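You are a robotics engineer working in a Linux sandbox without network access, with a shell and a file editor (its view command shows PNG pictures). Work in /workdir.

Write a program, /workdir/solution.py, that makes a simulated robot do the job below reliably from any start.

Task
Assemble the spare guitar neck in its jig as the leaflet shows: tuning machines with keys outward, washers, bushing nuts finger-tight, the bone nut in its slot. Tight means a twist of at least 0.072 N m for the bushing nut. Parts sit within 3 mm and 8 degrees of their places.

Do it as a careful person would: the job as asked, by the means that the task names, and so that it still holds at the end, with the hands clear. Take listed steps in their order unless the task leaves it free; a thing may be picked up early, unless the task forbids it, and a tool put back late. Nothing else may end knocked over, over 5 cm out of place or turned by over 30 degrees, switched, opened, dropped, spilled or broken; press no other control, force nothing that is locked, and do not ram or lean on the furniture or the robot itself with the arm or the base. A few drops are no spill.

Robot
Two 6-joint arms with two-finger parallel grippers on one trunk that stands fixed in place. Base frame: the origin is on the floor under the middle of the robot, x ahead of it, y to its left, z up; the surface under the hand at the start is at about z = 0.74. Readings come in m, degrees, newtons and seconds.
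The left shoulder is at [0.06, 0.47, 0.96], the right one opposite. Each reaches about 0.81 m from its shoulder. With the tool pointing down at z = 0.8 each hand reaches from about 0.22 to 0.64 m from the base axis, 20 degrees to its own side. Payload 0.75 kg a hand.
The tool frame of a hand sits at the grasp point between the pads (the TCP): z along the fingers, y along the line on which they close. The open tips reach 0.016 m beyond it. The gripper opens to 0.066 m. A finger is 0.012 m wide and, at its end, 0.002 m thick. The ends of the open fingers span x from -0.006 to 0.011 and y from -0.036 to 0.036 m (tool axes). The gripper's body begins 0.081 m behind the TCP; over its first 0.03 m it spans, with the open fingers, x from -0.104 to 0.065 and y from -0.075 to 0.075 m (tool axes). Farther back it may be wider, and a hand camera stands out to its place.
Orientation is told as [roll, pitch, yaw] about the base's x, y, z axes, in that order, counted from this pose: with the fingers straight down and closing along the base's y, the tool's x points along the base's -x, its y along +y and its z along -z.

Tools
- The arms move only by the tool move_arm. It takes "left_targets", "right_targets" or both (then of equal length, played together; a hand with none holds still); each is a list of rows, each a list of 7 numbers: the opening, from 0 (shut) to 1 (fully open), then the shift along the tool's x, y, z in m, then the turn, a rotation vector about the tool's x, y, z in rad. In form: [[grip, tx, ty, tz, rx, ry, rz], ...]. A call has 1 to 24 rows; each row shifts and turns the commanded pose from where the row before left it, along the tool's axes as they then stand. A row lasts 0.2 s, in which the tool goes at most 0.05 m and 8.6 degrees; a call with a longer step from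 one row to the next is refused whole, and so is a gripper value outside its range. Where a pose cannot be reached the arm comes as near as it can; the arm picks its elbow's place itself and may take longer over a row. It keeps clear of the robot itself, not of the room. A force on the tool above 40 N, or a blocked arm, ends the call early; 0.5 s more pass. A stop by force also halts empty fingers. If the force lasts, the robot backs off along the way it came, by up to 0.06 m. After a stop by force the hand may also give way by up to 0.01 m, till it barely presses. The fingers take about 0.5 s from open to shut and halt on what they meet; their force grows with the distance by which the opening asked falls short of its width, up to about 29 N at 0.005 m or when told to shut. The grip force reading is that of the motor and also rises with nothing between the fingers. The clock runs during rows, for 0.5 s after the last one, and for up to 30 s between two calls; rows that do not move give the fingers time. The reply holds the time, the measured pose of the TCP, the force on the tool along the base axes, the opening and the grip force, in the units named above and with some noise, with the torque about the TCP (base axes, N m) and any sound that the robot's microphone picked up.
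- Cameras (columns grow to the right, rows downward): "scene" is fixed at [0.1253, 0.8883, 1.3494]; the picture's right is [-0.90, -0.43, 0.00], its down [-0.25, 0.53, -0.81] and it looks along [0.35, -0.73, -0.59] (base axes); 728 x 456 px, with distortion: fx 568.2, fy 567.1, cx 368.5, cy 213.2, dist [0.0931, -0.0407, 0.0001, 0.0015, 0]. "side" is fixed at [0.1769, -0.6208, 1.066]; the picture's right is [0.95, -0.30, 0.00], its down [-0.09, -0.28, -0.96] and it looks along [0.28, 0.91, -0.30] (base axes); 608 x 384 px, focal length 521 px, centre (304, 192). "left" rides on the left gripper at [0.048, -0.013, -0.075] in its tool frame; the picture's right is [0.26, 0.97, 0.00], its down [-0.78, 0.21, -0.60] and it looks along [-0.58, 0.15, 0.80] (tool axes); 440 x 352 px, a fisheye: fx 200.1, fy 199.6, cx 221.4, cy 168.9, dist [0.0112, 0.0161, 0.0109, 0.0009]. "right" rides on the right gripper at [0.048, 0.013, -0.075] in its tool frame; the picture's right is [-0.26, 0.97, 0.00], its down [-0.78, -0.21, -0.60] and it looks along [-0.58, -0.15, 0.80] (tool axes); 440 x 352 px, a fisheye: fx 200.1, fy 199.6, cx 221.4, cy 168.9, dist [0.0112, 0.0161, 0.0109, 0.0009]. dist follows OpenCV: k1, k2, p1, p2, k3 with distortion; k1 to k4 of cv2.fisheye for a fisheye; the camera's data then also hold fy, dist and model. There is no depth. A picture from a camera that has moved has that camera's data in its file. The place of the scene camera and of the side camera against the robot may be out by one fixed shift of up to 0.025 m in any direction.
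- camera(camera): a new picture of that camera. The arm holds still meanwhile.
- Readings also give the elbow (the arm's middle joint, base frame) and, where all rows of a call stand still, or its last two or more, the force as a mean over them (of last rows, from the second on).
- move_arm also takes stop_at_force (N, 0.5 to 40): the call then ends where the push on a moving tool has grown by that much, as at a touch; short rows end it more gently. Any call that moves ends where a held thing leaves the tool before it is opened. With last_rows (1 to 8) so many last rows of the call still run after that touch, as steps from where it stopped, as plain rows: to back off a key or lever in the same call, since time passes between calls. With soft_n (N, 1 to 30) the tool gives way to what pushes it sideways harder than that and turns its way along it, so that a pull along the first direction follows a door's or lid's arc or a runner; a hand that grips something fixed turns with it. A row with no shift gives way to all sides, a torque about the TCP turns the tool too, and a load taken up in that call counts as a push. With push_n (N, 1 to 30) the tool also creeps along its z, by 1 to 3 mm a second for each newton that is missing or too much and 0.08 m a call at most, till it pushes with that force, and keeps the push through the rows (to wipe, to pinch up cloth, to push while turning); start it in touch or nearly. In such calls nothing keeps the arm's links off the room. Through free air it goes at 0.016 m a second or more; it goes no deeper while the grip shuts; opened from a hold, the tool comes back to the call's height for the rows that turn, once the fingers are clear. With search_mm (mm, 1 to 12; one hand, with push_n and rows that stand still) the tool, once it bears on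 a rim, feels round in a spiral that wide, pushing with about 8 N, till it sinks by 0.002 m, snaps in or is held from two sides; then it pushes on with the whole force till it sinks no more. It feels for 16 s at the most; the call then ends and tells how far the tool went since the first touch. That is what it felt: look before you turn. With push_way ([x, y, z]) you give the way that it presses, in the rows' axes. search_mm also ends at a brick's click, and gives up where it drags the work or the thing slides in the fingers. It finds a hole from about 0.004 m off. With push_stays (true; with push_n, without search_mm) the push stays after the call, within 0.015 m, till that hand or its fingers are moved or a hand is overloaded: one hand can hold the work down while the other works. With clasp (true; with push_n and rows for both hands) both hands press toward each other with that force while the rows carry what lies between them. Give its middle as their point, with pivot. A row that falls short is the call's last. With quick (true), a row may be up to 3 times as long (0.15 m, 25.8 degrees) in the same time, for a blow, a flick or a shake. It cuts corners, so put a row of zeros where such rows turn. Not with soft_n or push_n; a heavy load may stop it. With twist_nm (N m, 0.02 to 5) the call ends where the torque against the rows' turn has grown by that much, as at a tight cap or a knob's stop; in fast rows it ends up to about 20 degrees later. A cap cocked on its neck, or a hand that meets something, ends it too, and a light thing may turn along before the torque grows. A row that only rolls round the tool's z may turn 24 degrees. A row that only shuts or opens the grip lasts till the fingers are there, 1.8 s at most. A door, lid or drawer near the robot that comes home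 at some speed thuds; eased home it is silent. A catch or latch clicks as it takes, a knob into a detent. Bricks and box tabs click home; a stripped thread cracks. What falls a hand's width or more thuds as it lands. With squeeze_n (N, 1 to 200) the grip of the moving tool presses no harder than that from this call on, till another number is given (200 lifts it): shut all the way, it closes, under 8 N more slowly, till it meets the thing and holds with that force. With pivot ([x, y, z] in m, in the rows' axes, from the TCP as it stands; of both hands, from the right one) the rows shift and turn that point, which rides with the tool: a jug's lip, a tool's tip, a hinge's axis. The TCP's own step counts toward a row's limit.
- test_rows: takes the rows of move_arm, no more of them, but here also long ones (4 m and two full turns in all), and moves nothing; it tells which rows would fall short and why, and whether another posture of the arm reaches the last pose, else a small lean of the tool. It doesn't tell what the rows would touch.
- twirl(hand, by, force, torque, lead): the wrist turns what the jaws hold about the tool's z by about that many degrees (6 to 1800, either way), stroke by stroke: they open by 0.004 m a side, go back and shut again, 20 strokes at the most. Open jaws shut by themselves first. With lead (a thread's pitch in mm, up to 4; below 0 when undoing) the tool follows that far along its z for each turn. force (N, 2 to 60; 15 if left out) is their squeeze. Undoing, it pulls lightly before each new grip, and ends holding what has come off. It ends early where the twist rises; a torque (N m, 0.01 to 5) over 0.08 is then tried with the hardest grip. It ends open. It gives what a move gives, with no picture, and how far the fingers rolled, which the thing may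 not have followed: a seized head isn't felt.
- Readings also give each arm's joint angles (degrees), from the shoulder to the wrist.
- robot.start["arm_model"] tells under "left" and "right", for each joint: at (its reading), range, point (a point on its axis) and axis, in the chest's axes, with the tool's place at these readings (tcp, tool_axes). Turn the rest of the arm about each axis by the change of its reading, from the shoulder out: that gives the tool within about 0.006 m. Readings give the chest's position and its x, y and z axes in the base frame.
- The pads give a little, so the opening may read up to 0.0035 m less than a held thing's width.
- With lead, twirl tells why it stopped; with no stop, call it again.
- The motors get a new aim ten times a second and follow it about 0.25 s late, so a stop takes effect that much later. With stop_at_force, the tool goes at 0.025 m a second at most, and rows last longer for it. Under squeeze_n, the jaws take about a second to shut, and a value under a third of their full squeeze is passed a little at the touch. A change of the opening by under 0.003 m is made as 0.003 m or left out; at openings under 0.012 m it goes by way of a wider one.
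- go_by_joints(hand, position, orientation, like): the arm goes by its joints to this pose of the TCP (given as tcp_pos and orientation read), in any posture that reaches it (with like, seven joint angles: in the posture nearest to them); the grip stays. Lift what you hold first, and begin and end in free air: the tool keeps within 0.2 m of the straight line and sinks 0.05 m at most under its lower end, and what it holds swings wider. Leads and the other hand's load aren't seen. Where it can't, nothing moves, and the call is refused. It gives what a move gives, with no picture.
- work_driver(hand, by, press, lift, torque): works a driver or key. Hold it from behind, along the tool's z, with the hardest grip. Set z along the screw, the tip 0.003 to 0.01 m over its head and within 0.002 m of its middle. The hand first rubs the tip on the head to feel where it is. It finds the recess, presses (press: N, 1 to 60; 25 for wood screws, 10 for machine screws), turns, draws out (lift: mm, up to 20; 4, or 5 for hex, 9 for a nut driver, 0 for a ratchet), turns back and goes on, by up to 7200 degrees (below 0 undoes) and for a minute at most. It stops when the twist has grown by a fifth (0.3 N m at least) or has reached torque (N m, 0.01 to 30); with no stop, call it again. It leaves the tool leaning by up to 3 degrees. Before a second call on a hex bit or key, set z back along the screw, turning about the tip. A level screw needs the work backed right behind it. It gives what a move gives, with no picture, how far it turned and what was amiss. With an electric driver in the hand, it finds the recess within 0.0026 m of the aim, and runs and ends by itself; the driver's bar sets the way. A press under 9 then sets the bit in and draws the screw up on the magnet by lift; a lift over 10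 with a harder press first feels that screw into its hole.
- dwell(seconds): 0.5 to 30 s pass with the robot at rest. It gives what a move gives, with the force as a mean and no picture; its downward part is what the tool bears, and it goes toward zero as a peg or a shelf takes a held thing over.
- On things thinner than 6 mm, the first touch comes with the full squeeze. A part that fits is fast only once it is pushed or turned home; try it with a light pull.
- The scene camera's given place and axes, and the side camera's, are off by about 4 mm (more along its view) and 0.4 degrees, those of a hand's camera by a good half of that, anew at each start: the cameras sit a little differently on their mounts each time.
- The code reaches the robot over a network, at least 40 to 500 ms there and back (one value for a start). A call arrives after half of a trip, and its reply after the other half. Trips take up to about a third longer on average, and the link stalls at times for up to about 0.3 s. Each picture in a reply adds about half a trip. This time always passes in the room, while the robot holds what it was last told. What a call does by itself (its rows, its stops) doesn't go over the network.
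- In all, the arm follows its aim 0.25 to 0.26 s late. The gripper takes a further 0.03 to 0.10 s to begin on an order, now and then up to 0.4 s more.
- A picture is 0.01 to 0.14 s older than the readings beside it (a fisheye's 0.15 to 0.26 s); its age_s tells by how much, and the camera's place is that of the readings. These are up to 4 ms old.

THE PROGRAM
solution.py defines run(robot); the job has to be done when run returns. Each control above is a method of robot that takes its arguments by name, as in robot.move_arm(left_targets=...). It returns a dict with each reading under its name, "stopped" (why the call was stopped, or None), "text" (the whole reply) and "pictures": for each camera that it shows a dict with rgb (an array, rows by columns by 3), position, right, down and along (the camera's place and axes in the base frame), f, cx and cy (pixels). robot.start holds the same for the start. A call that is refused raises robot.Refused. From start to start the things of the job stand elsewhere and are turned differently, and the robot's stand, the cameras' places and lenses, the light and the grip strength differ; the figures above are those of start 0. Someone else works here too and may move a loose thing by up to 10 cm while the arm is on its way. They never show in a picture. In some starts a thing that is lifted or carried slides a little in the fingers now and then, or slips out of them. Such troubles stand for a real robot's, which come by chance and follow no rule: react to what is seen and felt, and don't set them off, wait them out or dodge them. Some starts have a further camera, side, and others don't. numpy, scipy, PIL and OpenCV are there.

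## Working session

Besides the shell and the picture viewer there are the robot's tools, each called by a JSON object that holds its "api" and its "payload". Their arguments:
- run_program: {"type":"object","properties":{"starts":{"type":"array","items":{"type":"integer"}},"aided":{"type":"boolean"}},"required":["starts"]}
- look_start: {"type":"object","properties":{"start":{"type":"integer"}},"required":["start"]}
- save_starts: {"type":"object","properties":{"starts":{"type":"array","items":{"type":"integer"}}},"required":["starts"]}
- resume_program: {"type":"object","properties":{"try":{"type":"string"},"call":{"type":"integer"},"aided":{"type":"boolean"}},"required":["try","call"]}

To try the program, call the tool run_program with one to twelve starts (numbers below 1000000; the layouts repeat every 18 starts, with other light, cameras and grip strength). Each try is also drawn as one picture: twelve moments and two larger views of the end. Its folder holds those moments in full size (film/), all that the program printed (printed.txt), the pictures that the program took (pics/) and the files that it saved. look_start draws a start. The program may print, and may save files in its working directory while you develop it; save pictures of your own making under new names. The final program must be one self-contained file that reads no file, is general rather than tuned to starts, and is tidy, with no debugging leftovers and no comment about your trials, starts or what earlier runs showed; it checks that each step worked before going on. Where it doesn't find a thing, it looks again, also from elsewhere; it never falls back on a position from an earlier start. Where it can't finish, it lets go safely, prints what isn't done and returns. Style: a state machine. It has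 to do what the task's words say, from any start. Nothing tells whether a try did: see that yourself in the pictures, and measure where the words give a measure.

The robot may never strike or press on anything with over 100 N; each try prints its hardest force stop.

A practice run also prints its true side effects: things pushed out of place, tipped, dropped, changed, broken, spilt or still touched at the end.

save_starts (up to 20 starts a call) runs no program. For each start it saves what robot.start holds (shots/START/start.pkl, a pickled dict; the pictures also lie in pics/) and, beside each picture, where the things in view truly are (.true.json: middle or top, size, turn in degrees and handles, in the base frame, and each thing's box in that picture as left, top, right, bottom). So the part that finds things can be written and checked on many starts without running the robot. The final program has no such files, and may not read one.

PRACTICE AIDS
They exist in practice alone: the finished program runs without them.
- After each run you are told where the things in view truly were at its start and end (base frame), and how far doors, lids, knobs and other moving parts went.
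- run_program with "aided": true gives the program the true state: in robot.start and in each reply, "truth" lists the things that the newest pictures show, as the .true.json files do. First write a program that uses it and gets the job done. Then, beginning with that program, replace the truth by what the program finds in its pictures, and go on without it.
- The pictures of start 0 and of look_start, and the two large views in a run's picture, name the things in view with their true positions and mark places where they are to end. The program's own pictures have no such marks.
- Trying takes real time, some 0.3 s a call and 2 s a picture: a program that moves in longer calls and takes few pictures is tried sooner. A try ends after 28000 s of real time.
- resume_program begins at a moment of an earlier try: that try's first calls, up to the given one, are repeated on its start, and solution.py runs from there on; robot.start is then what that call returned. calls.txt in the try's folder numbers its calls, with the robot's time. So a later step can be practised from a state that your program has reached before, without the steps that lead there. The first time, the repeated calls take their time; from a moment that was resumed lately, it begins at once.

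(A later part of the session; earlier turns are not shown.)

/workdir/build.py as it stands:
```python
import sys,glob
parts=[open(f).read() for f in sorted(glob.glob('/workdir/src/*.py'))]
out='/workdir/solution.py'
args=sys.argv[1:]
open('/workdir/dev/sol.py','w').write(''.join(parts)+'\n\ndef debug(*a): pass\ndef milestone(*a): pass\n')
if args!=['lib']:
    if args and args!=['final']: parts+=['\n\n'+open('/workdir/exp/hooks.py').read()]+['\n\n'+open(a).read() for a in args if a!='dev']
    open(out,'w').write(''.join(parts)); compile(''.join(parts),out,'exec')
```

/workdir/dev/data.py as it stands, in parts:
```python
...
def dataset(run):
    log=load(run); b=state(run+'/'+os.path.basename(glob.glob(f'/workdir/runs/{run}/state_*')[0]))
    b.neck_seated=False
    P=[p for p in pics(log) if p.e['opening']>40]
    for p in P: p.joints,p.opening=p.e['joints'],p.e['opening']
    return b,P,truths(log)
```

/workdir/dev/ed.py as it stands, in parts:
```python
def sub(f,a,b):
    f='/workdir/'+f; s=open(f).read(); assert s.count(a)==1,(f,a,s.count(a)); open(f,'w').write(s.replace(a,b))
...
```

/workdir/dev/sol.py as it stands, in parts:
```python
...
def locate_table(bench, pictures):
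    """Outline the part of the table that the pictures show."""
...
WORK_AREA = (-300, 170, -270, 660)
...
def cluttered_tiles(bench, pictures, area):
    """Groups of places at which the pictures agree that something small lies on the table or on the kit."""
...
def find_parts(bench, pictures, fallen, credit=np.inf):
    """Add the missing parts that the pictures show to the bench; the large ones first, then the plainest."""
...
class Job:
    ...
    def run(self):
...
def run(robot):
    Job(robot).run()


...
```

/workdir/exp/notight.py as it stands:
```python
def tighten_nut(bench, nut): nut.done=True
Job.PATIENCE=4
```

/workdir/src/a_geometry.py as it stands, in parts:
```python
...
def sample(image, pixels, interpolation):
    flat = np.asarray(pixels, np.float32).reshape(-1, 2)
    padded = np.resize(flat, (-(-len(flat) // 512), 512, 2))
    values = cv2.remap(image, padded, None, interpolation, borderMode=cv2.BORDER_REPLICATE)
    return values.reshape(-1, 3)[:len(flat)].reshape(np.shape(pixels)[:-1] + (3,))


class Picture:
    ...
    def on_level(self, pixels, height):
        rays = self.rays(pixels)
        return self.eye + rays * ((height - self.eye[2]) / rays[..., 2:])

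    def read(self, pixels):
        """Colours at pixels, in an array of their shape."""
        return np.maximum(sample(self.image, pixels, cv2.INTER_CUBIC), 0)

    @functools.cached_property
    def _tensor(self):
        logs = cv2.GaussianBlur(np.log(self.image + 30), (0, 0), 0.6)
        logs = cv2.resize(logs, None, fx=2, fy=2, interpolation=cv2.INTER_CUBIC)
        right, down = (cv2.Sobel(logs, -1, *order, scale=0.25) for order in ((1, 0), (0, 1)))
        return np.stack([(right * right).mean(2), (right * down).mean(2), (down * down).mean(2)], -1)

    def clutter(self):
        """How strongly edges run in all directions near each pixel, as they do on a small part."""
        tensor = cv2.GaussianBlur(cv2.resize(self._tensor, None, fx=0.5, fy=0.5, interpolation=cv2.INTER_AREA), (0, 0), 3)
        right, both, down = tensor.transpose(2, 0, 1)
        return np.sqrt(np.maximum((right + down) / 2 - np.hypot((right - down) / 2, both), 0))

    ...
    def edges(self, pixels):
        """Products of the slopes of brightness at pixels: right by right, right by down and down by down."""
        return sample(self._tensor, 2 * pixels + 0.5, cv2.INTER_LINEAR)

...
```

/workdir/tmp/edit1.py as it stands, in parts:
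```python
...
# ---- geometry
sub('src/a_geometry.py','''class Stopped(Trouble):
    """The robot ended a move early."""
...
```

```bash
cd /workdir && cat src/i_fasten.py src/j_bone.py src/k_survey.py
```

```text
# ---------------------------------------------------------------- washers and bushing nuts

POST_HEIGHT = 17.5
THREAD_START, NUT_HOME = -0.8, Washer.THICKNESS - Nut.STEM
FIRST_RESISTANCE = 0.09
AIMS = [(-0.6, 0), (-0.6, 0), (-1.4, 0), (-0.6, 1), (-0.6, -1), (0.3, 0), (-1.8, 1), (-1.8, -1), (0.6, 1.2), (0.6, -1.2),
        (-2.8, 0), (1.6, 0), (-0.6, 2), (-0.6, -2)]
STROKE = np.linspace(30, -30, 9)


def leans_at_post(bench, arm, post):
    """The least and the most that a tool can lean while it puts something on a post."""
    leans = [lean for lean in range(0, 46, 2) if all(
        arm.reaches(bench.on_headstock(post, height, arm.bearing(post)) @ shift(6) @ corner_grip(0, 1, lean))
        for height in (0, POST_HEIGHT + 18))]
    return (min(leans), max(leans)) if leans else (180, 180)


def post_rating(bench, posts, most_tilt):
    """Rates a grasp of a ring by how far the ring would have to tilt, and the tool to lean, at a post."""
    leans = {(arm, post): leans_at_post(bench, arm, post) for arm in bench.arms for post in posts}

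    def rate(post, arm, grasp):
        lean = np.clip(lean_of(grasp), *leans[arm, post])
        return 6 - 6 * ((lean - lean_of(grasp)) / most_tilt) ** 2 - lean / 20

    return rate


def over_post(bench, arm, post):
    """Bring a held ring down till a post's top stands in it, aiming round about if it lands on that top."""
    top = bench.on_headstock(post, POST_HEIGHT, arm.bearing(post))
    least, most = leans_at_post(bench, arm, post)

    def tool(x, y, z):
        lean = np.clip(lean_of(inverse(arm.held)), least - 2 * isinstance(arm.load, Nut), most + 4)
        return top @ shift(x, y, z) @ pointing(0, lean) @ shift(*-arm.held[:3, 3])

    arm.travel(arm.standoff(tool(0, 0, -6), point=arm.held[:3, 3]))
    for x, y in AIMS:
        check_hand(bench, arm)
        entered = tool(x, y, -6)
        if arm.stretch(entered) > LONGEST_REACH + 4:
            break
        arm.approach(entered, arm.held[:3, 3])
        hover = inverse(top) @ arm.load_pose
        arm.glide(entered, free=False)
        debug('over', (x, y), hover[:3, 3], (inverse(top) @ arm.load_pose)[:3, 3])
        if (inverse(top) @ arm.load_pose)[2, 3] < -3.5:
            return
        arm.glide(arm.standoff(entered, point=arm.held[:3, 3]))
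    raise Trouble(f'a {arm.load.NAME} does not go over its post')


def check_washer(bench, pictures, washer, post):
    """Look whether a washer lies round its post."""
    washer.pose = bench.on_headstock(post)
    if sight(pictures, washer, (1, 1, 0.5, 0, 0, 0)) and norm((washer.pose - bench.on_headstock(post))[:3, 3]) < 3:
        washer.post, washer.done = post, True
    return washer.done


def fit_washer(bench, posts):
    """Put a washer on one of the posts."""
    arm, post = fetch(bench, Washer, posts, post_rating(bench, posts, 32))
    washer = arm.load
    over_post(bench, arm, post)
    lowest = np.r_[carry(arm.load_pose, washer.corners), carry(arm.pose, TIP_CORNERS)][:, 2].min()
    arm.sink(shift(*bench.on_headstock(post)[:3, 3] - [*arm.load_pose[:2, 3], lowest]) @ arm.pose)
    release(bench, arm)
    if not (check_washer(bench, [bench.look(arm)], washer, post)
            or check_washer(bench, look_over(bench, [bench.on_headstock(post)[:3, 3]], distance=150), washer, post)):
        bench.lose(washer)
        raise Trouble('a washer has missed its post')


def start_nut(bench, posts):
    """Set a nut on one of the posts and start its thread."""
    arm, post = fetch(bench, Nut, posts, post_rating(bench, posts, 1))
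    over_post(bench, arm, post)
    foot = upright(*arm.load_pose[:2, 3], bench.on_headstock(post)[2, 3], heading(arm.load_pose))
    nut = arm.load
    nut.pose, nut.post = bench.on_headstock(post, THREAD_START, heading(foot)), post

    def tool(height, yaw=0.0):
        return foot @ upright(0, 0, height, yaw) @ inverse(arm.held)

    arm.sink(tool(-3))
    debug('sunk', (inverse(foot) @ arm.load_pose)[:3, 3])
    swing = [yaw for yaw in STROKE if arm.reaches(shift(z=3) @ tool(0, yaw))]
    for attempt in range(4):
        arm.work([tool(-5 - 2 * attempt, yaw) for yaw in [yaw for yaw in swing[::-1] if yaw > 0 or attempt] + swing[1:]], pace=40)
        debug('swing', len(swing), round((inverse(foot) @ arm.load_pose)[2, 3], 1))
        if (inverse(foot) @ arm.load_pose)[2, 3] < THREAD_START + 1.2:
            break
    arm.stay()
    nut.pose = bench.on_headstock(post, THREAD_START, heading(arm.load_pose))
    release(bench, arm)


def nut_height(bench, arm, nut):
    """Look how far above the headstock the end of a nut's stem stands."""
    post = nut.post
    expected = bench.on_headstock(post, (THREAD_START + NUT_HOME) / 2, heading(nut.pose))
    nut.pose, score = fit_outline([bench.look(arm)], Nut.ON_POST, expected, (0.3, 0.3, 2, 0, 0, 20))
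    height = (inverse(bench.on_headstock(post)) @ nut.pose)[2, 3]
    debug('height', height, round(wrap(heading(nut.pose) - heading(arm.pose), 60)), round(100 * score))
    return height


def twist_nut(arm, poses, flats, stepwise):
    """Grip a nut and turn it along the poses, stepwise once it resists.

    Returns the poses passed and whether the nut has forced the shut fingers apart. That takes their whole strength,
    about 0.1 N m, and so tells that it is tight.
    """
    done = 0
    if stepwise:
        arm.set_opening(0)
    else:
        try:
            arm.work(poses[1:], 0, pace=40, lead=1, twist_nm=FIRST_RESISTANCE)
            return poses, False
        except Stopped:
            done = np.argmin([abs(wrap(heading(arm.pose) - heading(pose))) for pose in poses])
    while done + 1 < len(poses):
        done += 1
        arm.work([poses[done]], pace=40)
        if flats + 0.4 < arm.opening < flats + 2:
            return poses[:done + 1], True
    return poses, False


def tighten_nut(bench, nut):
    """Run a nut down by sixths of a turn, with the leaning hand swinging about its axis, till it is tight."""
    def stroke(arm, lean):
        return [bench.on_headstock(nut.post, Washer.THICKNESS + 1.2, arm.bearing(nut.post) + yaw) @ corner_grip(0, 1.2, lean)
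                for yaw in STROKE]

    leans = {arm: arm.least_lean(lambda lean: [shift(z=14) @ pose for pose in stroke(arm, lean)]) for arm in bench.arms}
    arm = min(bench.arms, key=leans.get)
    poses = stroke(arm, leans[arm])
    bench.take(arm).travel(arm.standoff(shift(z=1.5) @ poses[0]), nut.OPENING + 4)
    heights = [nut_height(bench, arm, nut)]
    debug('tighten', nut.post, arm.side, leans[arm])
    arm.land(shift(z=1.5) @ poses[0], 2.0)
    bias, widths, forced = np.zeros(3), [nut.WIDTH], 0
    for count in range(1, 73):
        passed, tight = twist_nut(arm, [shift(*-bias) @ pose for pose in poses], np.median(widths),
                                  forced or heights[-1] < NUT_HOME + 0.3 and count > 34)
        forced = forced + 1 if tight else 0
        widths.append(arm.opening)
        arm.work(passed[::-1], nut.OPENING, pace=40, lead=1)
        miss = carry(arm.pose, TIP) - carry(poses[0], TIP)
        bias = np.clip(bias + 0.4 * miss, -3, 3)
        debug('stroke', count, widths[-1], len(passed), forced, miss)
        if count % 6 == 0 or forced == 2:
            arm.anchor(arm.command)
            heights.append(nut_height(bench, arm, nut))
            if forced == 2 or len(heights) > 3 and heights[-1] > max(heights[-4] - 0.7, NUT_HOME + 2):
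                break
    arm.slide(shift(z=30) @ arm.pose)
    if forced < 2 or heights[-1] > NUT_HOME + 2:
        raise Trouble('a bushing nut does not run down its thread')
    nut.done = True


# ---------------------------------------------------------------- the bone nut

LIP = LIP_TOP - SLOT_FLOOR


def slot_pose(bench):
    return bench.neck.pose @ shift(0, np.mean(SLOT), SLOT_FLOOR)


def seat_bone(bench, arm):
    """Set the bone nut on the slot's lip, slide it against the fretboard's end and work it down there."""
    def tool(x, y, z, yaw=0.0):
        return slot_pose(bench) @ upright(x, y, z, yaw) @ inverse(arm.held)

    def offset():
        return (inverse(slot_pose(bench)) @ arm.load_pose)[:3, 3]

    back = -3.5
    arm.travel(arm.standoff(tool(0, back, LIP)))
    for attempt in range(5):
        check_hand(bench, arm)
        arm.land(tool(0, back, LIP), 1.0, press=1.5)
        debug('bone landed', offset())
        if offset()[2] > LIP + 1.4:
            back -= 1.2
        else:
            arm.work([tool(0, 4 + attempt, LIP - 2)], pace=1.5)
            debug('bone pushed', offset())
            arm.work([tool(0, 3, -3, yaw * (1 + attempt / 2)) for yaw in (0, 1.2, -1.2, 0.8, -0.8, 0)] + [tool(0, 0, -5)], pace=3)
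            debug('bone down', offset())
            if offset()[2] < LIP - 1.5 and abs(offset()[1]) < 3.2:
                break
        arm.slide(arm.standoff(tool(0, back, LIP)))
    else:
        raise Trouble('the bone nut does not go into its slot')
    aim = np.array([0.0, offset()[1], -3.0])
    for _ in range(6):
        if abs(offset()[0]) < 0.6:
            break
        aim[0] -= np.clip(offset()[0], -1.5, 1.5)
        arm.work([tool(*aim)], pace=1.0)
        debug('bone centred', offset())
    arm.stay()
    arm.load.pose = slot_pose(bench) @ shift(offset()[0])
    release(bench, arm)


def fit_bone(bench):
    model = Bone(np.eye(4))
    arm, _ = fetch(bench, Bone, [None], lambda _, arm, grasp: bench.merit(
        arm, model, grasp, [slot_pose(bench) @ shift(0, y, z) for y, z in ((-5, LIP), (5, 0))]))
    bone = arm.load
    seat_bone(bench, arm)
    pictures = [bench.look(arm)] + look_over(bench, [slot_pose(bench)[:3, 3]], 50, 130)
    if not sight(pictures, bone, (1, 1, 1, 3, 1, 1)):
        bench.lose(bone)
        raise Trouble('the bone nut has missed its slot')
    off = inverse(slot_pose(bench)) @ bone.pose
    debug('bone', off[:3, 3], tilt_of(off), heading(off))
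    if norm(off[:3, 3]) > 2.2 or tilt_of(off) > 7:
        raise Trouble('the bone nut is not down in its slot')
    bone.done = True


# ---------------------------------------------------------------- getting to know the bench

TABLE = (-400, 400, -400, 800)
ALL_ROUND = np.arange(-180, 180, 4)


def lattice(xs, ys):
    """Points on the table in rows that go back and forth."""
    return [np.array([x, y, 0.0]) for index, y in enumerate(ys) for x in xs[::1 if index % 2 else -1]]


def locate_jig(bench):
    """Make the jig, as the fixed camera sees it, the origin of the world. The hands draw back if they hide it."""
    for arm in bench.arms:
        arm.anchor(arm.command)
    bench.take(None)
    for _ in range(3):
        picture = Picture(bench.robot.camera(camera='scene')['pictures']['scene'])
        picture.pose = bench.calibration.base @ picture.pose
        score, pose = search_body([picture], bench.jig, 0.0, (100, 900, -500, 700), ALL_ROUND)
        debug('jig', round(100 * score), pose[:2, 3], heading(pose))
        if score > 0.25:
            bench.located.append(bench.jig)
            return bench.calibration.set_origin(pose)
    raise Trouble('the jig is not in sight')


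def orient(bench, arm):
    """Find the jig's plate in an arm's camera, and so where that arm stands; then look at it from other sides."""
    calibration, points = bench.calibration, np.array([(x, y, 15.0) for x in (-40, 40) for y in (-60, 150)])
    before = copy.deepcopy((calibration.errors, calibration.covariance))
    for distance, yaw in ((270, 0), (320, arm.bearing((0, 0))), (230, -arm.bearing((0, 0)) / 3)):
        calibration.errors, calibration.covariance = copy.deepcopy(before)
        if bench.take(arm).watch((-10, 20, 0), distance, yaw, 20.0):
            narrow = arm.picture()
            arm.set_opening(FULL_OPENING)
            picture = arm.picture()
            score, pose = search_body([picture], bench.jig, 0.0, (-200, 200, -250, 750), np.arange(-12, 13, 4))
            calibration.absorb_points(picture, points, picture.project(carry(pose, points)), 4.0)
            fitting, due = calibration.absorb_edges(picture, [bench.jig]).get(bench.jig, (0, 1))
            debug('orient', arm.side, round(100 * score), pose[:2, 3], heading(pose), fitting, due)
            if fitting > max(40, 0.55 * due):
                break
    else:
        raise Trouble(f'the {arm.side} hand does not find the jig')
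    pictures = [narrow, picture]
    for yaw in (1, 1.9):
        if arm.watch((-20, -10 * SIDES[arm.side], 0), 190, yaw * arm.bearing((0, 0))):
            pictures.append(bench.look(arm))
    if not calibration.absorb_fingers(arm.side, pictures):
        raise Trouble(f'the {arm.side} camera does not show its fingers')
    bench.oriented.append(arm)
    debug('fingers', calibration.errors[arm.side][18:21])


def look_over(bench, points, yaw=0.0, distance=200.0):
    """Pictures of these points, each from the arm that is nearer."""
    pictures = []
    for arm in sorted(bench.arms, key=lambda arm: norm(arm.pose[:2, 3])):
        for point in points:
            if bench.nearer_arm(point) is arm and arm.vantage(point, distance, yaw) is not None:
                bench.take(arm).watch(point, distance, yaw)
                pictures.append(bench.look(arm))
    return pictures


def locate_body(bench, pictures, body, levels, yaws, spread):
    """Find a body that lies at one of these levels."""
    score, pose = max((search_body(pictures, body, level, TABLE, yaws, bench.located * (len(levels) == 1))
                       for level in levels), key=lambda entry: entry[0])
    debug('body', round(100 * score), pose[:3, 3], heading(pose))
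    if score < 0.45:
        raise Trouble(f'the {"neck" if body is bench.neck else "parts board"} is not in sight')
    body.pose = pose
    bench.calibration.loosen(body, spread)
    bench.located.append(body)


def locate_bodies(bench, pictures):
    """Find the neck, at first on its rest, and the parts board; they then sharpen the pictures' poses."""
    flat = (4, 4, 0.01, 0.01, 0.01, 0.7)
    if bench.neck not in bench.located and bench.rest in bench.located:
        locate_body(bench, pictures, bench.neck, range(0, 61, 15), ALL_ROUND, (4, 4, 8, 2, 4, 1))
    if bench.neck not in bench.located:
        locate_body(bench, pictures, bench.neck, [REST_TOP], ALL_ROUND, flat)
    if bench.board not in bench.located:
        locate_body(bench, pictures, bench.board, [0.0], ALL_ROUND / 2, flat)
    for picture in pictures:
        if bench.rest not in bench.located:
            bench.rest.pose = shift(z=-REST_TOP) @ bench.neck.pose
        bench.calibration.absorb_edges(picture, bench.bodies)
    bench.located = list(bench.bodies)
    debug('bodies', bench.neck.pose[:3, 3], heading(bench.neck.pose), bench.board.pose[:3, 3], heading(bench.board.pose))


def locate_table(bench, pictures):
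    """Outline the part of the table that the pictures show."""
    grid = table_grid(TABLE, 2.0)
    pale = cv2.morphologyEx(np.uint8(likeness_map(pictures, grid, 'table') > 0.85), cv2.MORPH_OPEN, np.ones((9, 9)))
    if pale.sum() < 5000:
        raise Trouble('the table is not in sight')
    bench.table = Prism(cv2.convexHull(grid[pale > 0][:, :2].astype(np.float32))[:, 0], -1, 0)
    debug('table', bench.table.outline.min(0), bench.table.outline.max(0))


def survey(bench, count):
    """Look over the whole table, each time from other places, for whatever is not yet located."""
    swerve = np.array([np.sin(2.4 * count), np.sin(1.7 * count), 0])
    points = [point + (25, 55, 0) * swerve for point in lattice((-160, -55, 55), range(-200, 561, 126))]
    pictures = look_over(bench, points, 35 * swerve[0])
    if bench.table is None:
        locate_table(bench, pictures)
    if len(bench.located) < len(bench.bodies):
        locate_bodies(bench, pictures)
    find_parts(bench, pictures, count > 0)


def search_near(bench, part):
    """Look for a lost part where it was last, then round about."""
    centre, pictures = part.centre * [1, 1, 0], []
    for radius, count in ((25, 2), (95, 6)):
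        if bench.missing(type(part)) > 0:
            before = len(bench.known(type(part)))
            pictures += look_over(bench, centre + np.c_[circle(radius, count), np.zeros(count)])
            find_parts(bench, pictures, True, 2)
            if len(bench.known(type(part))) > before:
                break
```

```bash
cd /workdir && cat src/l_finder.py src/m_job.py exp/hooks.py exp/res.py dev/logs.py dev/pp.py dev/mont.py dev/data.py
```

```text
# ---------------------------------------------------------------- finding the small parts

WORK_AREA = (-300, 170, -270, 660)


def views_of(bench, pictures, point, count=3):
    """The pictures that show a place best, with nothing in the way."""
    around = point + np.c_[circle(7, 4), np.zeros(4)]
    views = []
    for picture in pictures:
        quality, rays = picture.view_of(around).min(), around - picture.eye
        if quality > 0.02 and (trace(bench.located, picture.eye, rays / norm(rays)[:, None])[2] > norm(rays) - 6).all():
            views.append((quality, picture))
    views.sort(key=lambda view: -view[0])
    return [picture for quality, picture in views[:count] if quality > 0.15 * views[0][0]]


def cluttered_tiles(bench, pictures, area):
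    """Groups of places at which the pictures agree that something small lies on the table or on the kit."""
    grid = table_grid(area, 1.5)
    grid[..., 2] = surface(grid, bench.supports())
    sums, weights = 0.0, 1e-6
    for picture in pictures:
        weight = cv2.erode(picture.view_of(grid + 8 * Z), np.ones((7, 7)))
        clutter = cv2.remap(picture.clutter(), picture.project(grid + 8 * Z).astype(np.float32), None, cv2.INTER_LINEAR)
        sums, weights = sums + weight * np.log(clutter + 0.01), weights + weight
    cluttered = (weights > 0.03) & (np.exp(sums / weights) > 0.037) & (bench.inside_table(grid) > 3) & (grid[..., 2] < 50)
    for row, column in itertools.product(*(range(0, size, 10) for size in cluttered.shape)):
        tile = np.s_[row:row + 10, column:column + 10]
        if cluttered[tile].sum() > 5:
            yield grid[tile][cluttered[tile]]


def shaded_right(views, part):
    swatch = part.swatch()
    shades = np.concatenate([view.balance(view.read(view.project(swatch)))[view.shows(view.project(swatch))]
                             for view in views if len(swatch)] + [np.zeros((0, 3))])
    return len(shades) == 0 or part.SHADES[0] < (shades - COLOURS['table']).mean() < part.SHADES[1]


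def recognise(bench, views, kind, places, fallen):
    """For each posture of a kind, the part that suits the views best at or near one of these places."""
    places = places[np.argsort(norm(places - places.mean(0)))]
    on_board = bool(surface(places[0], [bench.board]))
    for posture, yaws in kind.POSTURES + kind.ON_BOARD * on_board + kind.FALLEN * fallen:
        best = (-1.0, None)
        for yaw in yaws:
            poses = np.tile(turn(Z, yaw) @ posture, (len(places), 1, 1))
            poses[:, :3, 3] += places
            scores = outline_scores(views[:2] if len(yaws) > 20 else views, kind.OUTLINE, poses)
            best = max(best, (scores.max(), poses[scores.argmax()]), key=lambda entry: entry[0])
        if best[0] > 0.55 * kind.SURE:
            part = kind(best[1])
            spread = (0.8, 0.8, 0, 0, 0, (len(yaws) > 1) * yaws.step / 2)
            part.pose, part.score = fit_outline(views, kind.OUTLINE, part.pose, spread, part.level_axes(), 5, 60)
            if shaded_right(views, part):
                yield part


def is_new(bench, part):
    """Whether a part has its place to itself."""
    return (all(norm(other.centre[:2] - part.centre[:2]) > 8 for other in bench.parts)
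            and clearance(carry(part.pose, part.OUTLINE.points), 0, bench.parts + bench.bodies) > -0.8)


def find_parts(bench, pictures, fallen, credit=np.inf):
    """Add the missing parts that the pictures show to the bench; the large ones first, then the plainest."""
    kinds, found = [kind for kind in KINDS if bench.missing(kind)], []
    for places in cluttered_tiles(bench, pictures, WORK_AREA):
        views = views_of(bench, pictures, places.mean(0) + 8 * Z)
        if views:
            found += [part for kind in kinds for part in recognise(bench, views, kind, places, fallen)]
    for part in sorted(found, key=lambda part: (not isinstance(part, Machine), 0.3 * bench.mistrust(part) - part.score)):
        if part.score > part.SURE and bench.missing(type(part)) and bench.mistrust(part) < credit and is_new(bench, part):
            bench.parts.append(part)
            debug('found', part.NAME, part.pose[:3, 3], round(tilt_of(part.pose)), round(100 * part.score))


# ---------------------------------------------------------------- the state machine

class Job:
    """The leaflet's steps as states. Each does one piece of work, checks it and returns the state that follows.

    A trouble leads through recover and search back to the first state; the states whose work stands pass on at once.
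    """

    PATIENCE = 10

    def __init__(self, robot):
        self.bench, self.state = Bench(robot), self.orient
        self.surveys, self.troubles, self.fewest_left = 0, 0, np.inf

    def run(self):
        while self.state is not None:
            try:
                self.state = self.state()
            except (Trouble, self.bench.robot.Refused) as trouble:
                self.state = self.react(trouble)
            if len(self.left_to_do()) < self.fewest_left:
                self.troubles, self.fewest_left = 0, len(self.left_to_do())
            self.bench.whim = min(self.troubles, 4) / 10
            milestone(self)
        for item in self.left_to_do():
            print('Not done:', item)

    def react(self, trouble):
        print(f'{self.state.__name__}: {trouble}')
        debug('TROUBLE', self.state.__name__, repr(trouble))
        self.troubles += 1
        if self.troubles > self.PATIENCE:
            return self.finish if self.troubles < self.PATIENCE + 4 else None
        return self.survey if isinstance(trouble, Missing) else self.recover

    def left_to_do(self):
        bench = self.bench

        def each(kind, words):
            return [f'a {kind.NAME} {words}'] * (kind.COUNT - sum(part.done for part in bench.known(kind)))

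        return (each(Machine, 'is not in its pocket') + ['the neck is not in the jig'] * (not bench.neck_seated)
                + each(Washer, 'is not on its post') + each(Nut, 'is not tight') + each(Bone, 'is not in its slot'))

    def orient(self):
        bench = self.bench
        if bench.jig not in bench.located:
            locate_jig(bench)
        for arm in bench.arms[::-1]:
            if arm not in bench.oriented:
                orient(bench, arm)
        return self.machines if len(bench.located) == len(bench.bodies) else self.survey

    def survey(self):
        self.surveys += 1
        survey(self.bench, self.surveys - 1)
        return self.machines

    def machines(self):
        bench = self.bench
        part = None if bench.neck_seated else bench.hemmed_in()
        if part is not None:
            rearrange(bench, part)
        elif bench.open_posts(Machine):
            fit_machine(bench, bench.open_posts(Machine)[0])
        else:
            return self.neck
        return self.machines

    def neck(self):
        if not self.bench.neck_seated:
            fit_neck(self.bench)
        return self.washers

    def washers(self):
        posts = self.bench.open_posts(Washer)
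        if not posts:
            return self.nuts
        fit_washer(self.bench, posts)
        return self.washers

    def nuts(self):
        started = [nut for nut in self.bench.known(Nut) if nut.post is not None and not nut.done]
        if started:
            tighten_nut(self.bench, started[0])
        elif self.bench.open_posts(Nut):
            start_nut(self.bench, self.bench.open_posts(Nut))
        else:
            return self.bone
        return self.nuts

    def bone(self):
        if self.left_to_do():
            fit_bone(self.bench)
        return self.finish

    def recover(self):
        free_hands(self.bench)
        return self.search

    def search(self):
        while self.bench.lost:
            search_near(self.bench, self.bench.lost.pop())
        return self.orient

    def finish(self):
        free_hands(self.bench)
        self.bench.take(None)
        return None


def free_hands(bench):
    """Let go of whatever the hands hold, without dropping it, and draw them up."""
    for arm in bench.arms:
        arm.send(arm.still(2))
        if arm.load is bench.neck:
            lay_neck(bench)
        elif arm.load is not None:
            set_aside(bench, arm)
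        elif arm.aloft(arm.pose)[2, 3] > arm.pose[2, 3] + 1:
            arm.stay()
            arm.set_opening(max(arm.grip * FULL_OPENING, min(arm.opening + 10, FULL_OPENING) * (arm.grip == 0)))
            arm.slide(arm.aloft(arm.pose))


def run(robot):
    Job(robot).run()
# ---- development hooks (not part of the final program)
import pickle, traceback
LOG=[]; TAG=['']
np.set_printoptions(precision=2,suppress=True,linewidth=200)
def _slim(r): return {k:v for k,v in r.items() if k not in('text','pictures','arm_model')}
class Spy:
    def __init__(s,robot): s._r=robot; s.start=robot.start; s.Refused=robot.Refused; s.n=0; s.origin=None; s.clock=0; s.truth=robot.start.get('truth'); LOG.append(dict(kind='start',reply={k:v for k,v in robot.start.items() if k not in('text','pictures')}))
    def __getattr__(s,name):
        f=getattr(s._r,name)
        def call(**kw):
            r=f(**kw); s.n+=1; s.clock=r.get('clock',s.clock); s.truth=r.get('truth') or s.truth
            e=dict(kind=name,n=s.n,args=kw,reply=_slim(r),tag=TAG[0],clock=s.clock)
            if name=='camera': e['data']={k:v for k,v in r['pictures'][kw['camera']].items() if k!='rgb'}
            elif r.get('stopped') or set(kw)&{'push_n','search_mm','twist_nm'} or name not in('move_arm','go_by_joints') or 'sound' in r.get('text',''): e['text']=r.get('text')
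            LOG.append(e); return r
        return call
_pic=Arm.picture
def _picture(self):
    p=_pic(self); LOG[-1].update(side=self.side,joints=self.joints,opening=self.opening,pose=p.pose); p.entry=LOG[-1]; return p
Arm.picture=_picture
_absorb=Calibration.absorb_edges
def _absorb2(self,p,bodies):
    r=_absorb(self,p,bodies); p.entry.update(pose=p.pose,tool=self.tool(p.side,p.joints)); return r
Calibration.absorb_edges=_absorb2
_send=Arm.send
def _send2(self,rows,**kw):
    try: _send(self,rows,**kw)
    finally: LOG[-1].update(side=self.side,command=self.command,joints=self.joints,ways=self.ways.copy(),pose=self.pose)
Arm.send=_send2
_anchor=Arm.anchor
def _anchor2(self,c):
    _anchor(self,c); LOG[-1].update(side=self.side,command=self.command,joints=self.joints,ways=self.ways.copy(),pose=self.pose)
Arm.anchor=_anchor2
def save_log(): pickle.dump(LOG,open('log.pkl','wb'))
def note(**kw): LOG.append(dict(kind='note',tag=TAG[0],**kw))
_real_run=globals().get('run')
def run(robot):
    try: (globals().get('experiment') or _real_run)(Spy(robot))
    except BaseException as e: print('CRASH',repr(e),[(f.name,f.lineno) for f in traceback.extract_tb(e.__traceback__)])
    finally: save_log()

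import sys as _sys, types as _types, io as _io
def _register():
    m=_types.ModuleType('sol'); m.__dict__.update(globals()); _sys.modules['sol']=m
    for v in list(globals().values()):
        if isinstance(v,type) and v.__module__ in(__name__,'builtins') and v.__name__ in globals() and v not in(int,float,str):
            try: v.__module__='sol'
            except TypeError: pass
def checkpoint(robot,state,name=''):
    _register()
    class P(pickle.Pickler):
        def persistent_id(s,o): return 'robot' if o is robot else None
    with open('state_%d.pkl'%robot.n,'wb') as f: P(f).dump((state,robot.n,robot.origin))
    print('== checkpoint',name,'call',robot.n,'t=%.0f'%robot.clock)
def restore(robot,path):
    _register()
    class U(pickle.Unpickler):
        def persistent_load(s,p): return robot
    state,robot.n,robot.origin=U(open(path,'rb')).load(); return state
def true_things(robot,name):
    if robot.origin is None:
        t=[t for t in robot.start['truth'] if t['name']=='guitar neck'][0]
        robot.origin=np.round((np.array(t['centre'])*1000-[633,215,0])/50)*50+[517.1,-25.25,0]; robot.origin[2]=740
    return [dict(t,pose=upright(*(np.array(t['centre'])*1000-robot.origin),t['yaw'])) for t in robot.truth if t['name']==name]
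def debug(*a):
    t=' '.join(str(np.round(x,1) if isinstance(x,(np.ndarray,float)) and a[0]!='sight' else x) for x in a)
    n=next((e['n'] for e in LOG[::-1] if 'n' in e),0)
    with open('debug.txt','a') as f: f.write('%d %s\n'%(n,t))

_last=[None]
def milestone(job):
    robot=job.bench.robot; key=(len(job.left_to_do()),job.state and job.state.__name__,job.troubles)
    TAG[0]=str(key[1])
    if key!=_last[0] and job.state and robot.n!=getattr(job,'_n',None):
        job._n=robot.n; _register()
        class P(pickle.Pickler):
            def persistent_id(s,o): return 'robot' if o is robot else None
        with open('state_%d.pkl'%robot.n,'wb') as f: P(f).dump((job,robot.n,robot.origin))
        save_log(); debug('== state',key,'t=%.0f'%robot.clock)
    _last[0]=key
    if STOP and STOP(job): job.state=None
STOP=None
def experiment(robot):
    job=restore(robot,open('/workdir/tmp/resume_path').read().strip()); job.run()
import pickle,sys,numpy as np,cv2
sys.path.insert(0,'/workdir/dev')
from sol import *
from mont import mont
np.set_printoptions(precision=2,suppress=True,linewidth=200)
from pp import picmap
def load(run):
    log=pickle.load(open(f'/workdir/runs/{run}/log.pkl','rb')); m=None
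    cams=[e for e in log if e['kind']=='camera']
    if cams and 'rgb' not in cams[0]['data']:
        import glob
        fs=sorted((f for f in glob.glob(f'/workdir/runs/{run}/pics/*.png') if not f.split('/')[-1].startswith('000')),key=lambda f:int(f.split('/')[-1].split('_')[0]))
        for e,f in zip(cams,fs): e['file']=f
    return log
def pic(e):
    d=e['data'] if 'rgb' in e['data'] else dict(e['data'],rgb=cv2.imread(e['file'])[...,::-1])
    p=Picture(d); p.pose=e['pose']
    if 'clear' in e: p.clear=np.unpackbits(e['clear'])[:p.clear.size].reshape(p.clear.shape)>0
    else: hide_fingers(p,e['tool'],e['opening'])
    p.e=e; p.tag=e['tag']; p.side=e['side']; p.n=e['n']; p.joints=e['joints']; p.opening=e['opening']; return p
def pics(log,tag=None,lo=0,hi=1e9):
    return [pic(e) for e in log if e['kind']=='camera' and ('tool' in e or 'clear' in e) and lo<=e['n']<=hi and (tag is None or e['tag'].startswith(tag))]
def bgr(p): return np.ascontiguousarray(p.image[...,::-1].astype(np.uint8))
def crop(p,point,half=40,scale=6,marks=(),color=(0,0,255)):
    c=p.project(np.array(point,float)); M=np.array([[scale,0,scale*(half-c[0])],[0,scale,scale*(half-c[1])]])
    im=cv2.warpAffine(bgr(p),M,(int(2*half*scale),)*2,flags=cv2.INTER_CUBIC)
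    for poly in marks:
        q=(p.project(np.array(poly,float))-c+half)*scale
        cv2.polylines(im,[np.rint(q*16).astype(np.int32)],False,color,1,cv2.LINE_AA,4)
    return im
def ortho(p,x0,x1,y0,y1,z,res=0.5):
    g=np.stack(np.meshgrid(np.arange(x0,x1,res),np.arange(y0,y1,res),[z],indexing='ij'),-1)[:,:,0]
    return np.clip(p.read(p.project(g))[...,::-1],0,255).astype(np.uint8).copy()
def true_world(log):
    """function that takes a truth entry to its pose in the world"""
    t=[t for t in log[0]['reply']['truth'] if t['name']=='guitar neck'][0]
    o=np.array(t['centre'])*1000-[115.9,240.25,35]; o[2]=740
    return lambda t: upright(*(np.array(t['centre'])*1000-o),t['yaw'])
def patch(p,T,x0,x1,y0,y1,z,res=0.2):
    g=np.stack(np.meshgrid(np.arange(x0,x1,res),np.arange(y0,y1,res),[z],indexing='ij'),-1)[:,:,0]
    return np.clip(p.read(p.project(carry(T,g)))[...,::-1],0,255).astype(np.uint8).copy()
import sol as _sol
def state(path):
    class U(pickle.Unpickler):
        def persistent_load(s,p): return None
    return U(open('/workdir/runs/'+path,'rb')).load()[0]
def overlay(p,outline,pose,half=50,scale=4,centre=(0,0,0)):
    pts,ways,w=outline.seen_from(carry(inverse(pose),p.eye))
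    return crop(p,carry(pose,centre),half,scale,[carry(pose,[a-.5*b,a+.5*b]) for a,b in zip(pts,ways)])
import sys,glob,cv2,numpy as np
from mont import mont
def picmap(run):
    fs=sorted((f for f in glob.glob(f'/workdir/runs/{run}/pics/*.png') if not f.split('/')[-1].startswith('000')),key=lambda f:int(f.split('/')[-1].split('_')[0]))
    ns=[int(l.split()[0]) for l in open(f'/workdir/runs/{run}/calls.txt') if l.split() and l.split()[-1]=='camera']
    return dict(zip(ns[-len(fs):],fs))
if __name__=='__main__':
    m=picmap(sys.argv[1]); ns=[int(a) for a in sys.argv[4:]]
    mont([m[n] for n in ns],int(sys.argv[2]),float(sys.argv[3]),labels=ns)
import sys,cv2,numpy as np
def mont(ims,cols,scale=2,out='/workdir/tmp/v.png',labels=None):
    ims=[cv2.imread(i) if isinstance(i,str) else i for i in ims]
    ims=[cv2.resize(i,None,fx=scale,fy=scale,interpolation=cv2.INTER_CUBIC) if scale!=1 else i.copy() for i in ims]
    ims=[cv2.cvtColor(i,cv2.COLOR_GRAY2BGR) if i.ndim==2 else i for i in ims]
    h=max(i.shape[0] for i in ims); w=max(i.shape[1] for i in ims)
    rows=(len(ims)+cols-1)//cols
    M=np.zeros((rows*h,cols*w,3),np.uint8)
    for k,i in enumerate(ims):
        if labels: cv2.putText(i,str(labels[k]),(3,14),0,0.5,(0,255,255),1)
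        M[k//cols*h:k//cols*h+i.shape[0],k%cols*w:k%cols*w+i.shape[1]]=i
    cv2.imwrite(out,M)
if __name__=='__main__':
    fs=sys.argv[3:]
    mont(fs,int(sys.argv[1]),float(sys.argv[2]),labels=[f.split('/')[-1] for f in fs])
from logs import *
import glob,os
RUNS=[os.path.basename(d) for d in sorted(glob.glob('/workdir/runs/048_*')+glob.glob('/workdir/runs/049_*'))]
def truths(log):
    W=true_world(log); out={}
    for e in log:
        for t in e.get('reply',{}).get('truth') or []: out[(t['name'],tuple(t['centre']))]=dict(t,pose=W(t))
    return list(out.values())
def dataset(run):
    log=load(run); b=state(run+'/'+os.path.basename(glob.glob(f'/workdir/runs/{run}/state_*')[0]))
    b.neck_seated=False
    P=[p for p in pics(log) if p.e['opening']>40]
    for p in P: p.joints,p.opening=p.e['joints'],p.e['opening']
    return b,P,truths(log)
```

```bash
cd /workdir && cat dev/mock.py && cat dev/ed.py && ls runs | tail -30 && df -h /workdir | tail -1 && du -sh runs
```

```text
"""Kinematic mock: checks control flow and planning on the recorded surveys."""
from data import *
import sol,time,traceback,copy,multiprocessing as mp
cv2.setNumThreads(1)
class Refused(Exception): pass
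class Fake:
    Refused=Refused
    def __init__(s,b,log):
        s.b=b; s.cmd={a.side:forward(a.side,a.joints) for a in b.arms}; s.w={k:66. for k in SIDES}; s.n=0; s.t=0; s.worst=[]
        for a in b.arms: a.command=s.cmd[a.side].copy(); a.robot=s; a.friction.terms*=0; a.friction.learn=lambda *a:None; a.load=None; a.held=np.eye(4); a.width=0
    def reply(s):
        r=dict(stopped=None); s.n+=1
        for k,c in s.cmd.items():
            r[k+'_tcp_pos']=c[:3,3]/1000; r[k+'_orientation']=Rotation.from_matrix(c[:3,:3]@DOWN[:3,:3].T).as_euler('xyz',degrees=True); r[k+'_gripper_width']=s.w[k]/1000; r[k+'_joint angles']=[0]*7
        return r
    def move_arm(s,**kw):
        for a in s.b.arms:
            k=a.side
            for row in kw.get(k+'_targets',[]):
                assert norm(row[1:4])<.05 and norm(row[4:])<.15 and 0<=row[0]<=1,row
                s.cmd[k]=s.cmd[k]@nudge(np.eye(4),np.r_[1000*np.array(row[1:4]),row[4:]]); s.t+=.2
                j=backward(k,s.cmd[k]); over=np.degrees(np.maximum(JOINT_RANGE[:,0]-j,j-JOINT_RANGE[:,1]))
                if over.max()>4: s.worst.append((STATE[0],k,int(over.argmax()),round(over.max())))
                if row[0]>0: s.w[k]=66*row[0]
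                elif a.load is None:
                    tip=carry(a.pose,TIP); p=min(s.b.parts,key=lambda p:norm(p.centre-tip))
                    s.w[k]=44 if norm(p.centre-tip)>25 else 10.4 if isinstance(p,Nut) else np.mean(p.grip(inverse(p.pose)@a.pose))
        s.t+=.8
        return s.reply()
    def go_by_joints(s,hand,position,orientation,like):
        s.cmd[hand]=read_pose({hand+'_tcp_pos':position,hand+'_orientation':orientation},hand); s.t+=1; return s.reply()
STATE=['']
def job(r):
    r,seed=(r.split(':')+[''])[:2]
    b0,P,T=dataset(r); f=f'tmp/mock_{r}.pkl'; b=b0
    b.located=list(b.bodies); b.lost=[]; b.phantoms=[]; b.oriented=list(b.arms); b.random=np.random.default_rng(0); b.whim=0
    for body in b.bodies: body.corners=np.concatenate([np.r_[p.lower,p.upper] for p in body.solids])
    out=[]; sol.debug=lambda *a: out.append(' '.join(str(np.round(x) if isinstance(x,np.ndarray) else x) for x in a)) if a[0] in('fetch','TROUBLE') else None
    locate_table(b,P)
    if os.path.exists(f): b.parts=pickle.load(open(f,'rb'))
    else: find_parts(b,P,False); pickle.dump(b.parts,open(f,'wb'))
    if seed:
        R=np.random.default_rng(int(seed)); b.parts=[p for p in b.parts if isinstance(p,(Washer,Bone))]; r+='_'+seed
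        while b.missing(Machine):
            p=Machine(upright(R.uniform(-195,-50),R.uniform(-130,605),0,R.uniform(0,360)))
            if b.free_room(p,p.pose)>-1 and clearance(carry(p.pose,p.corners),12,b.parts)>0: b.parts.append(p)
        while b.missing(Nut):
            pose=upright(R.uniform(-207,91),R.uniform(-204,416),0,R.uniform(0,60)); pose[2,3]=surface(pose[:3,3],[b.board])
            p=Nut(pose@Nut.POSTURES[int(R.random()<.15)][0])
            if b.free_room(p,shift(z=2.1)@p.pose)>-0.5 and clearance(carry(p.pose,p.corners),8,b.parts)>0: b.parts.append(p)
    line=r[4:]+' found '+str([len(b.known(k)) for k in KINDS])+' inverted %d'%sum(astray(p.pose) for p in b.parts)
    for i in range(b.missing(Nut)): b.parts.append(Nut(upright(88,130+60*i,0)))
    for i in range(b.missing(Washer)): b.parts.append(Washer(upright(-100,-200+30*i,0)))
    b.robot=Fake(b,None)
    class Pic: fits={b.neck:(100,100)}
    Bench.look=lambda s,arm:Pic
    sol.fit_outline=lambda pictures,outline,pose,*a,**k:(pose,1.2); sol.recognise=lambda *a:[]; sol.shaded_right=lambda *a:True
    sol.nut_height=lambda *a:NUT_HOME; real=sol.twist_nut
    def tw(arm,poses,flats,stepwise): return real(arm,poses,flats,False)[0],True
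    sol.twist_nut=tw
    sol.survey=lambda *a:None; sol.search_near=lambda *a:None
    def ms(j): STATE[0]=j.state and j.state.__name__
    sol.milestone=ms
    j=Job.__new__(Job); j.bench=b; j.state=j.machines; j.surveys,j.troubles,j.fewest_left=1,0,np.inf; j.PATIENCE=1; t0=time.time()
    sol.print=lambda *a:None
    try: j.run()
    except Exception: out.append('TROUBLE '+traceback.format_exc(limit=-3))
    sol.twist_nut=real
    open(f'tmp/mock_{r}.txt','w').write('\n'.join(out)+'\n')
    w={}
    for e in b.robot.worst: w[e[:3]]=max(w.get(e[:3],0),e[3])
    print(line,'left',len(j.left_to_do()),'picks',sum(o[0]=='f' for o in out),'cpu',round(time.time()-t0),'t',round(b.robot.t),w,[o for o in out if o[0]=='T'][:1],[(p.NAME[:2],*p.pose[:2,3].round().tolist(),round(heading(p.pose)),round(tilt_of(p.pose))) for p in b.parts if not p.done][:4] if len(j.left_to_do()) else '',flush=True)
if __name__=='__main__':
    with mp.Pool(2,maxtasksperchild=1) as p: p.map(job,sys.argv[1:] or RUNS,1)
def sub(f,a,b):
    f='/workdir/'+f; s=open(f).read(); assert s.count(a)==1,(f,a,s.count(a)); open(f,'w').write(s.replace(a,b))
def between(f,a,b,new):
    f='/workdir/'+f; s=open(f).read(); i=s.index(a); j=s.index(b,i+1) if b else len(s); open(f,'w').write(s[:i]+new+s[j:])
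040_start0
041_start0
042_start0
043_start0
044_start0
045_start0
046_start0
047_start0
048_start11
048_start23
048_start3
048_start7
049_start116
049_start154
049_start174
049_start193
049_start212
049_start231
049_start269
049_start56
049_start76
049_start96
050_start0
050_start11
050_start13
050_start23
051_start0
051_start11
051_start13
051_start23
/dev/vda        252G  3.7G   78G   5% /
2.1G	runs
```

```bash
cd /workdir && time timeout 500 dev/py dev/mock.py 048_start11 048_start3 2>&1 | tail -20
```

```text
start3 found [6, 1, 6, 6] inverted 0 left 0 picks 22 cpu 45 t 1097 {} [] 
start11 found [6, 1, 6, 6] inverted 2 left 0 picks 27 cpu 47 t 1253 {} [] 
real	0m51.806s
user	1m38.601s
sys	0m1.065s
```

```bash
cd /workdir && for d in runs/049_* runs/051_*; do echo $d $(ls -l --time-style=+%T $d/pics | sed -n '2p;7p;$p' | awk '{print $6}') $(stat -c %y $d/log.pkl | cut -c12-19); done; free -m; cat runs/051_start0/calls.txt | tail -3; grep -c camera runs/051_start0/calls.txt
```

```text
runs/049_start116 00:00:00 00:00:00 00:00:00 02:34:31
runs/049_start154 00:00:00 00:00:00 00:00:00 02:34:50
runs/049_start174 00:00:00 00:00:00 00:00:00 02:34:10
runs/049_start193 00:00:00 00:00:00 00:00:00 02:34:00
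runs/049_start212 00:00:00 00:00:00 00:00:00 02:34:08
runs/049_start231 00:00:00 00:00:00 00:00:00 02:34:10
runs/049_start269 00:00:00 00:00:00 00:00:00 02:34:33
runs/049_start56 00:00:00 00:00:00 00:00:00 02:34:35
runs/049_start76 00:00:00 00:00:00 00:00:00 02:34:50
runs/049_start96 00:00:00 00:00:00 00:00:00 02:34:22
runs/051_start0 00:00:00 00:00:00 00:00:00 04:48:29
runs/051_start11 00:00:00 00:00:00 00:00:00 03:56:40
runs/051_start13 00:00:00 00:00:00 00:00:00
runs/051_start23 00:00:00 00:00:00 00:00:00 03:43:25
               total        used        free      shared  buff/cache   available
Mem:            3984         351        3378          13         482        3633
Swap:              0           0           0
1627 3647.1 s move_arm
1628 3653.0 s move_arm
1629 3655.1 s move_arm
284stat: cannot statx 'runs/051_start13/log.pkl': No such file or directory
```

```bash
cd /workdir && cat > tmp/e.py <<'EOF'
from ed import *
sub('src/a_geometry.py','''    @functools.cached_property
    def _tensor(self):''','''    @functools.lru_cache(6)
    def _tensor(self):''')
sub('src/a_geometry.py','cv2.resize(self._tensor, None','cv2.resize(self._tensor(), None')
sub('src/a_geometry.py','sample(self._tensor, 2','sample(self._tensor(), 2')
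EOF
dev/py tmp/e.py && python3 build.py exp/notight.py && cat > tmp/m.py <<'EOF'
import resource,time
from data import *
print(resource.getrusage(0).ru_maxrss/1e3)
b,P,T=dataset('048_start3'); b.located=list(b.bodies); b.lost=[]; b.phantoms=[]
print(resource.getrusage(0).ru_maxrss/1e3,len(P))
t=time.process_time(); locate_table(b,P); find_parts(b,P,False); print(len(b.parts),time.process_time()-t,resource.getrusage(0).ru_maxrss/1e3)
EOF
dev/py tmp/m.py; cat dev/py; grep -n "setNumThreads\|OMP" src/*.py exp/hooks.py
```

```text
93.588
171.156 24
19 53.013729616 352.608
#!/bin/bash
PYTHONPATH=/workdir/dev:$PYTHONPATH exec python3 "$@"
```

```bash
cd /workdir && cat > tmp/m.py <<'EOF'
import resource,time
from data import *
cv2.setNumThreads(1)
R=lambda s:print(s,resource.getrusage(0).ru_maxrss/1e3,time.process_time())
R('0')
b,P,T=dataset('048_start3'); b.located=list(b.bodies); b.lost=[]; b.phantoms=[]
R('load')
locate_table(b,P); R('table'); print(len(b.table.outline))
t=list(cluttered_tiles(b,P,WORK_AREA)); R('tiles'); print(len(t))
import cProfile,pstats
cProfile.run('find_parts(b,P,False)','tmp/prof'); R('find')
pstats.Stats('tmp/prof').sort_stats('tottime').print_stats(8)
EOF
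OMP_NUM_THREADS=1 OPENBLAS_NUM_THREADS=1 dev/py tmp/m.py | cut -c1-150
```

```text
0 94.168 0.595085165
load 171.604 0.86902139
table 204.244 3.613115616
30
tiles 352.612 7.053319628
383
find 353.28 65.995570069
Sat Dec 26 05:03:46 2026    tmp/prof

         13201308 function calls (13201306 primitive calls) in 58.948 seconds

   Ordered by: internal time
   List reduced from 206 to 8 due to restriction <8>

   ncalls  tottime  percall  cumtime  percall filename:lineno(function)
   675873   13.706    0.000   13.706    0.000 {method 'reduce' of 'numpy.ufunc' objects}
   117594    6.491    0.000   12.988    0.000 /workdir/dev/sol.py:137(project)
    35846    5.788    0.000   50.147    0.001 /workdir/dev/sol.py:1127(edge_evidence)
   114812    3.133    0.000    5.376    0.000 /workdir/dev/sol.py:262(crossing)
    35846    1.988    0.000   10.723    0.000 /workdir/dev/sol.py:1116(seen_from)
    36278    1.907    0.000    1.907    0.000 {remap}
   117594    1.475    0.000    1.475    0.000 /workdir/dev/sol.py:133(_bend)
```

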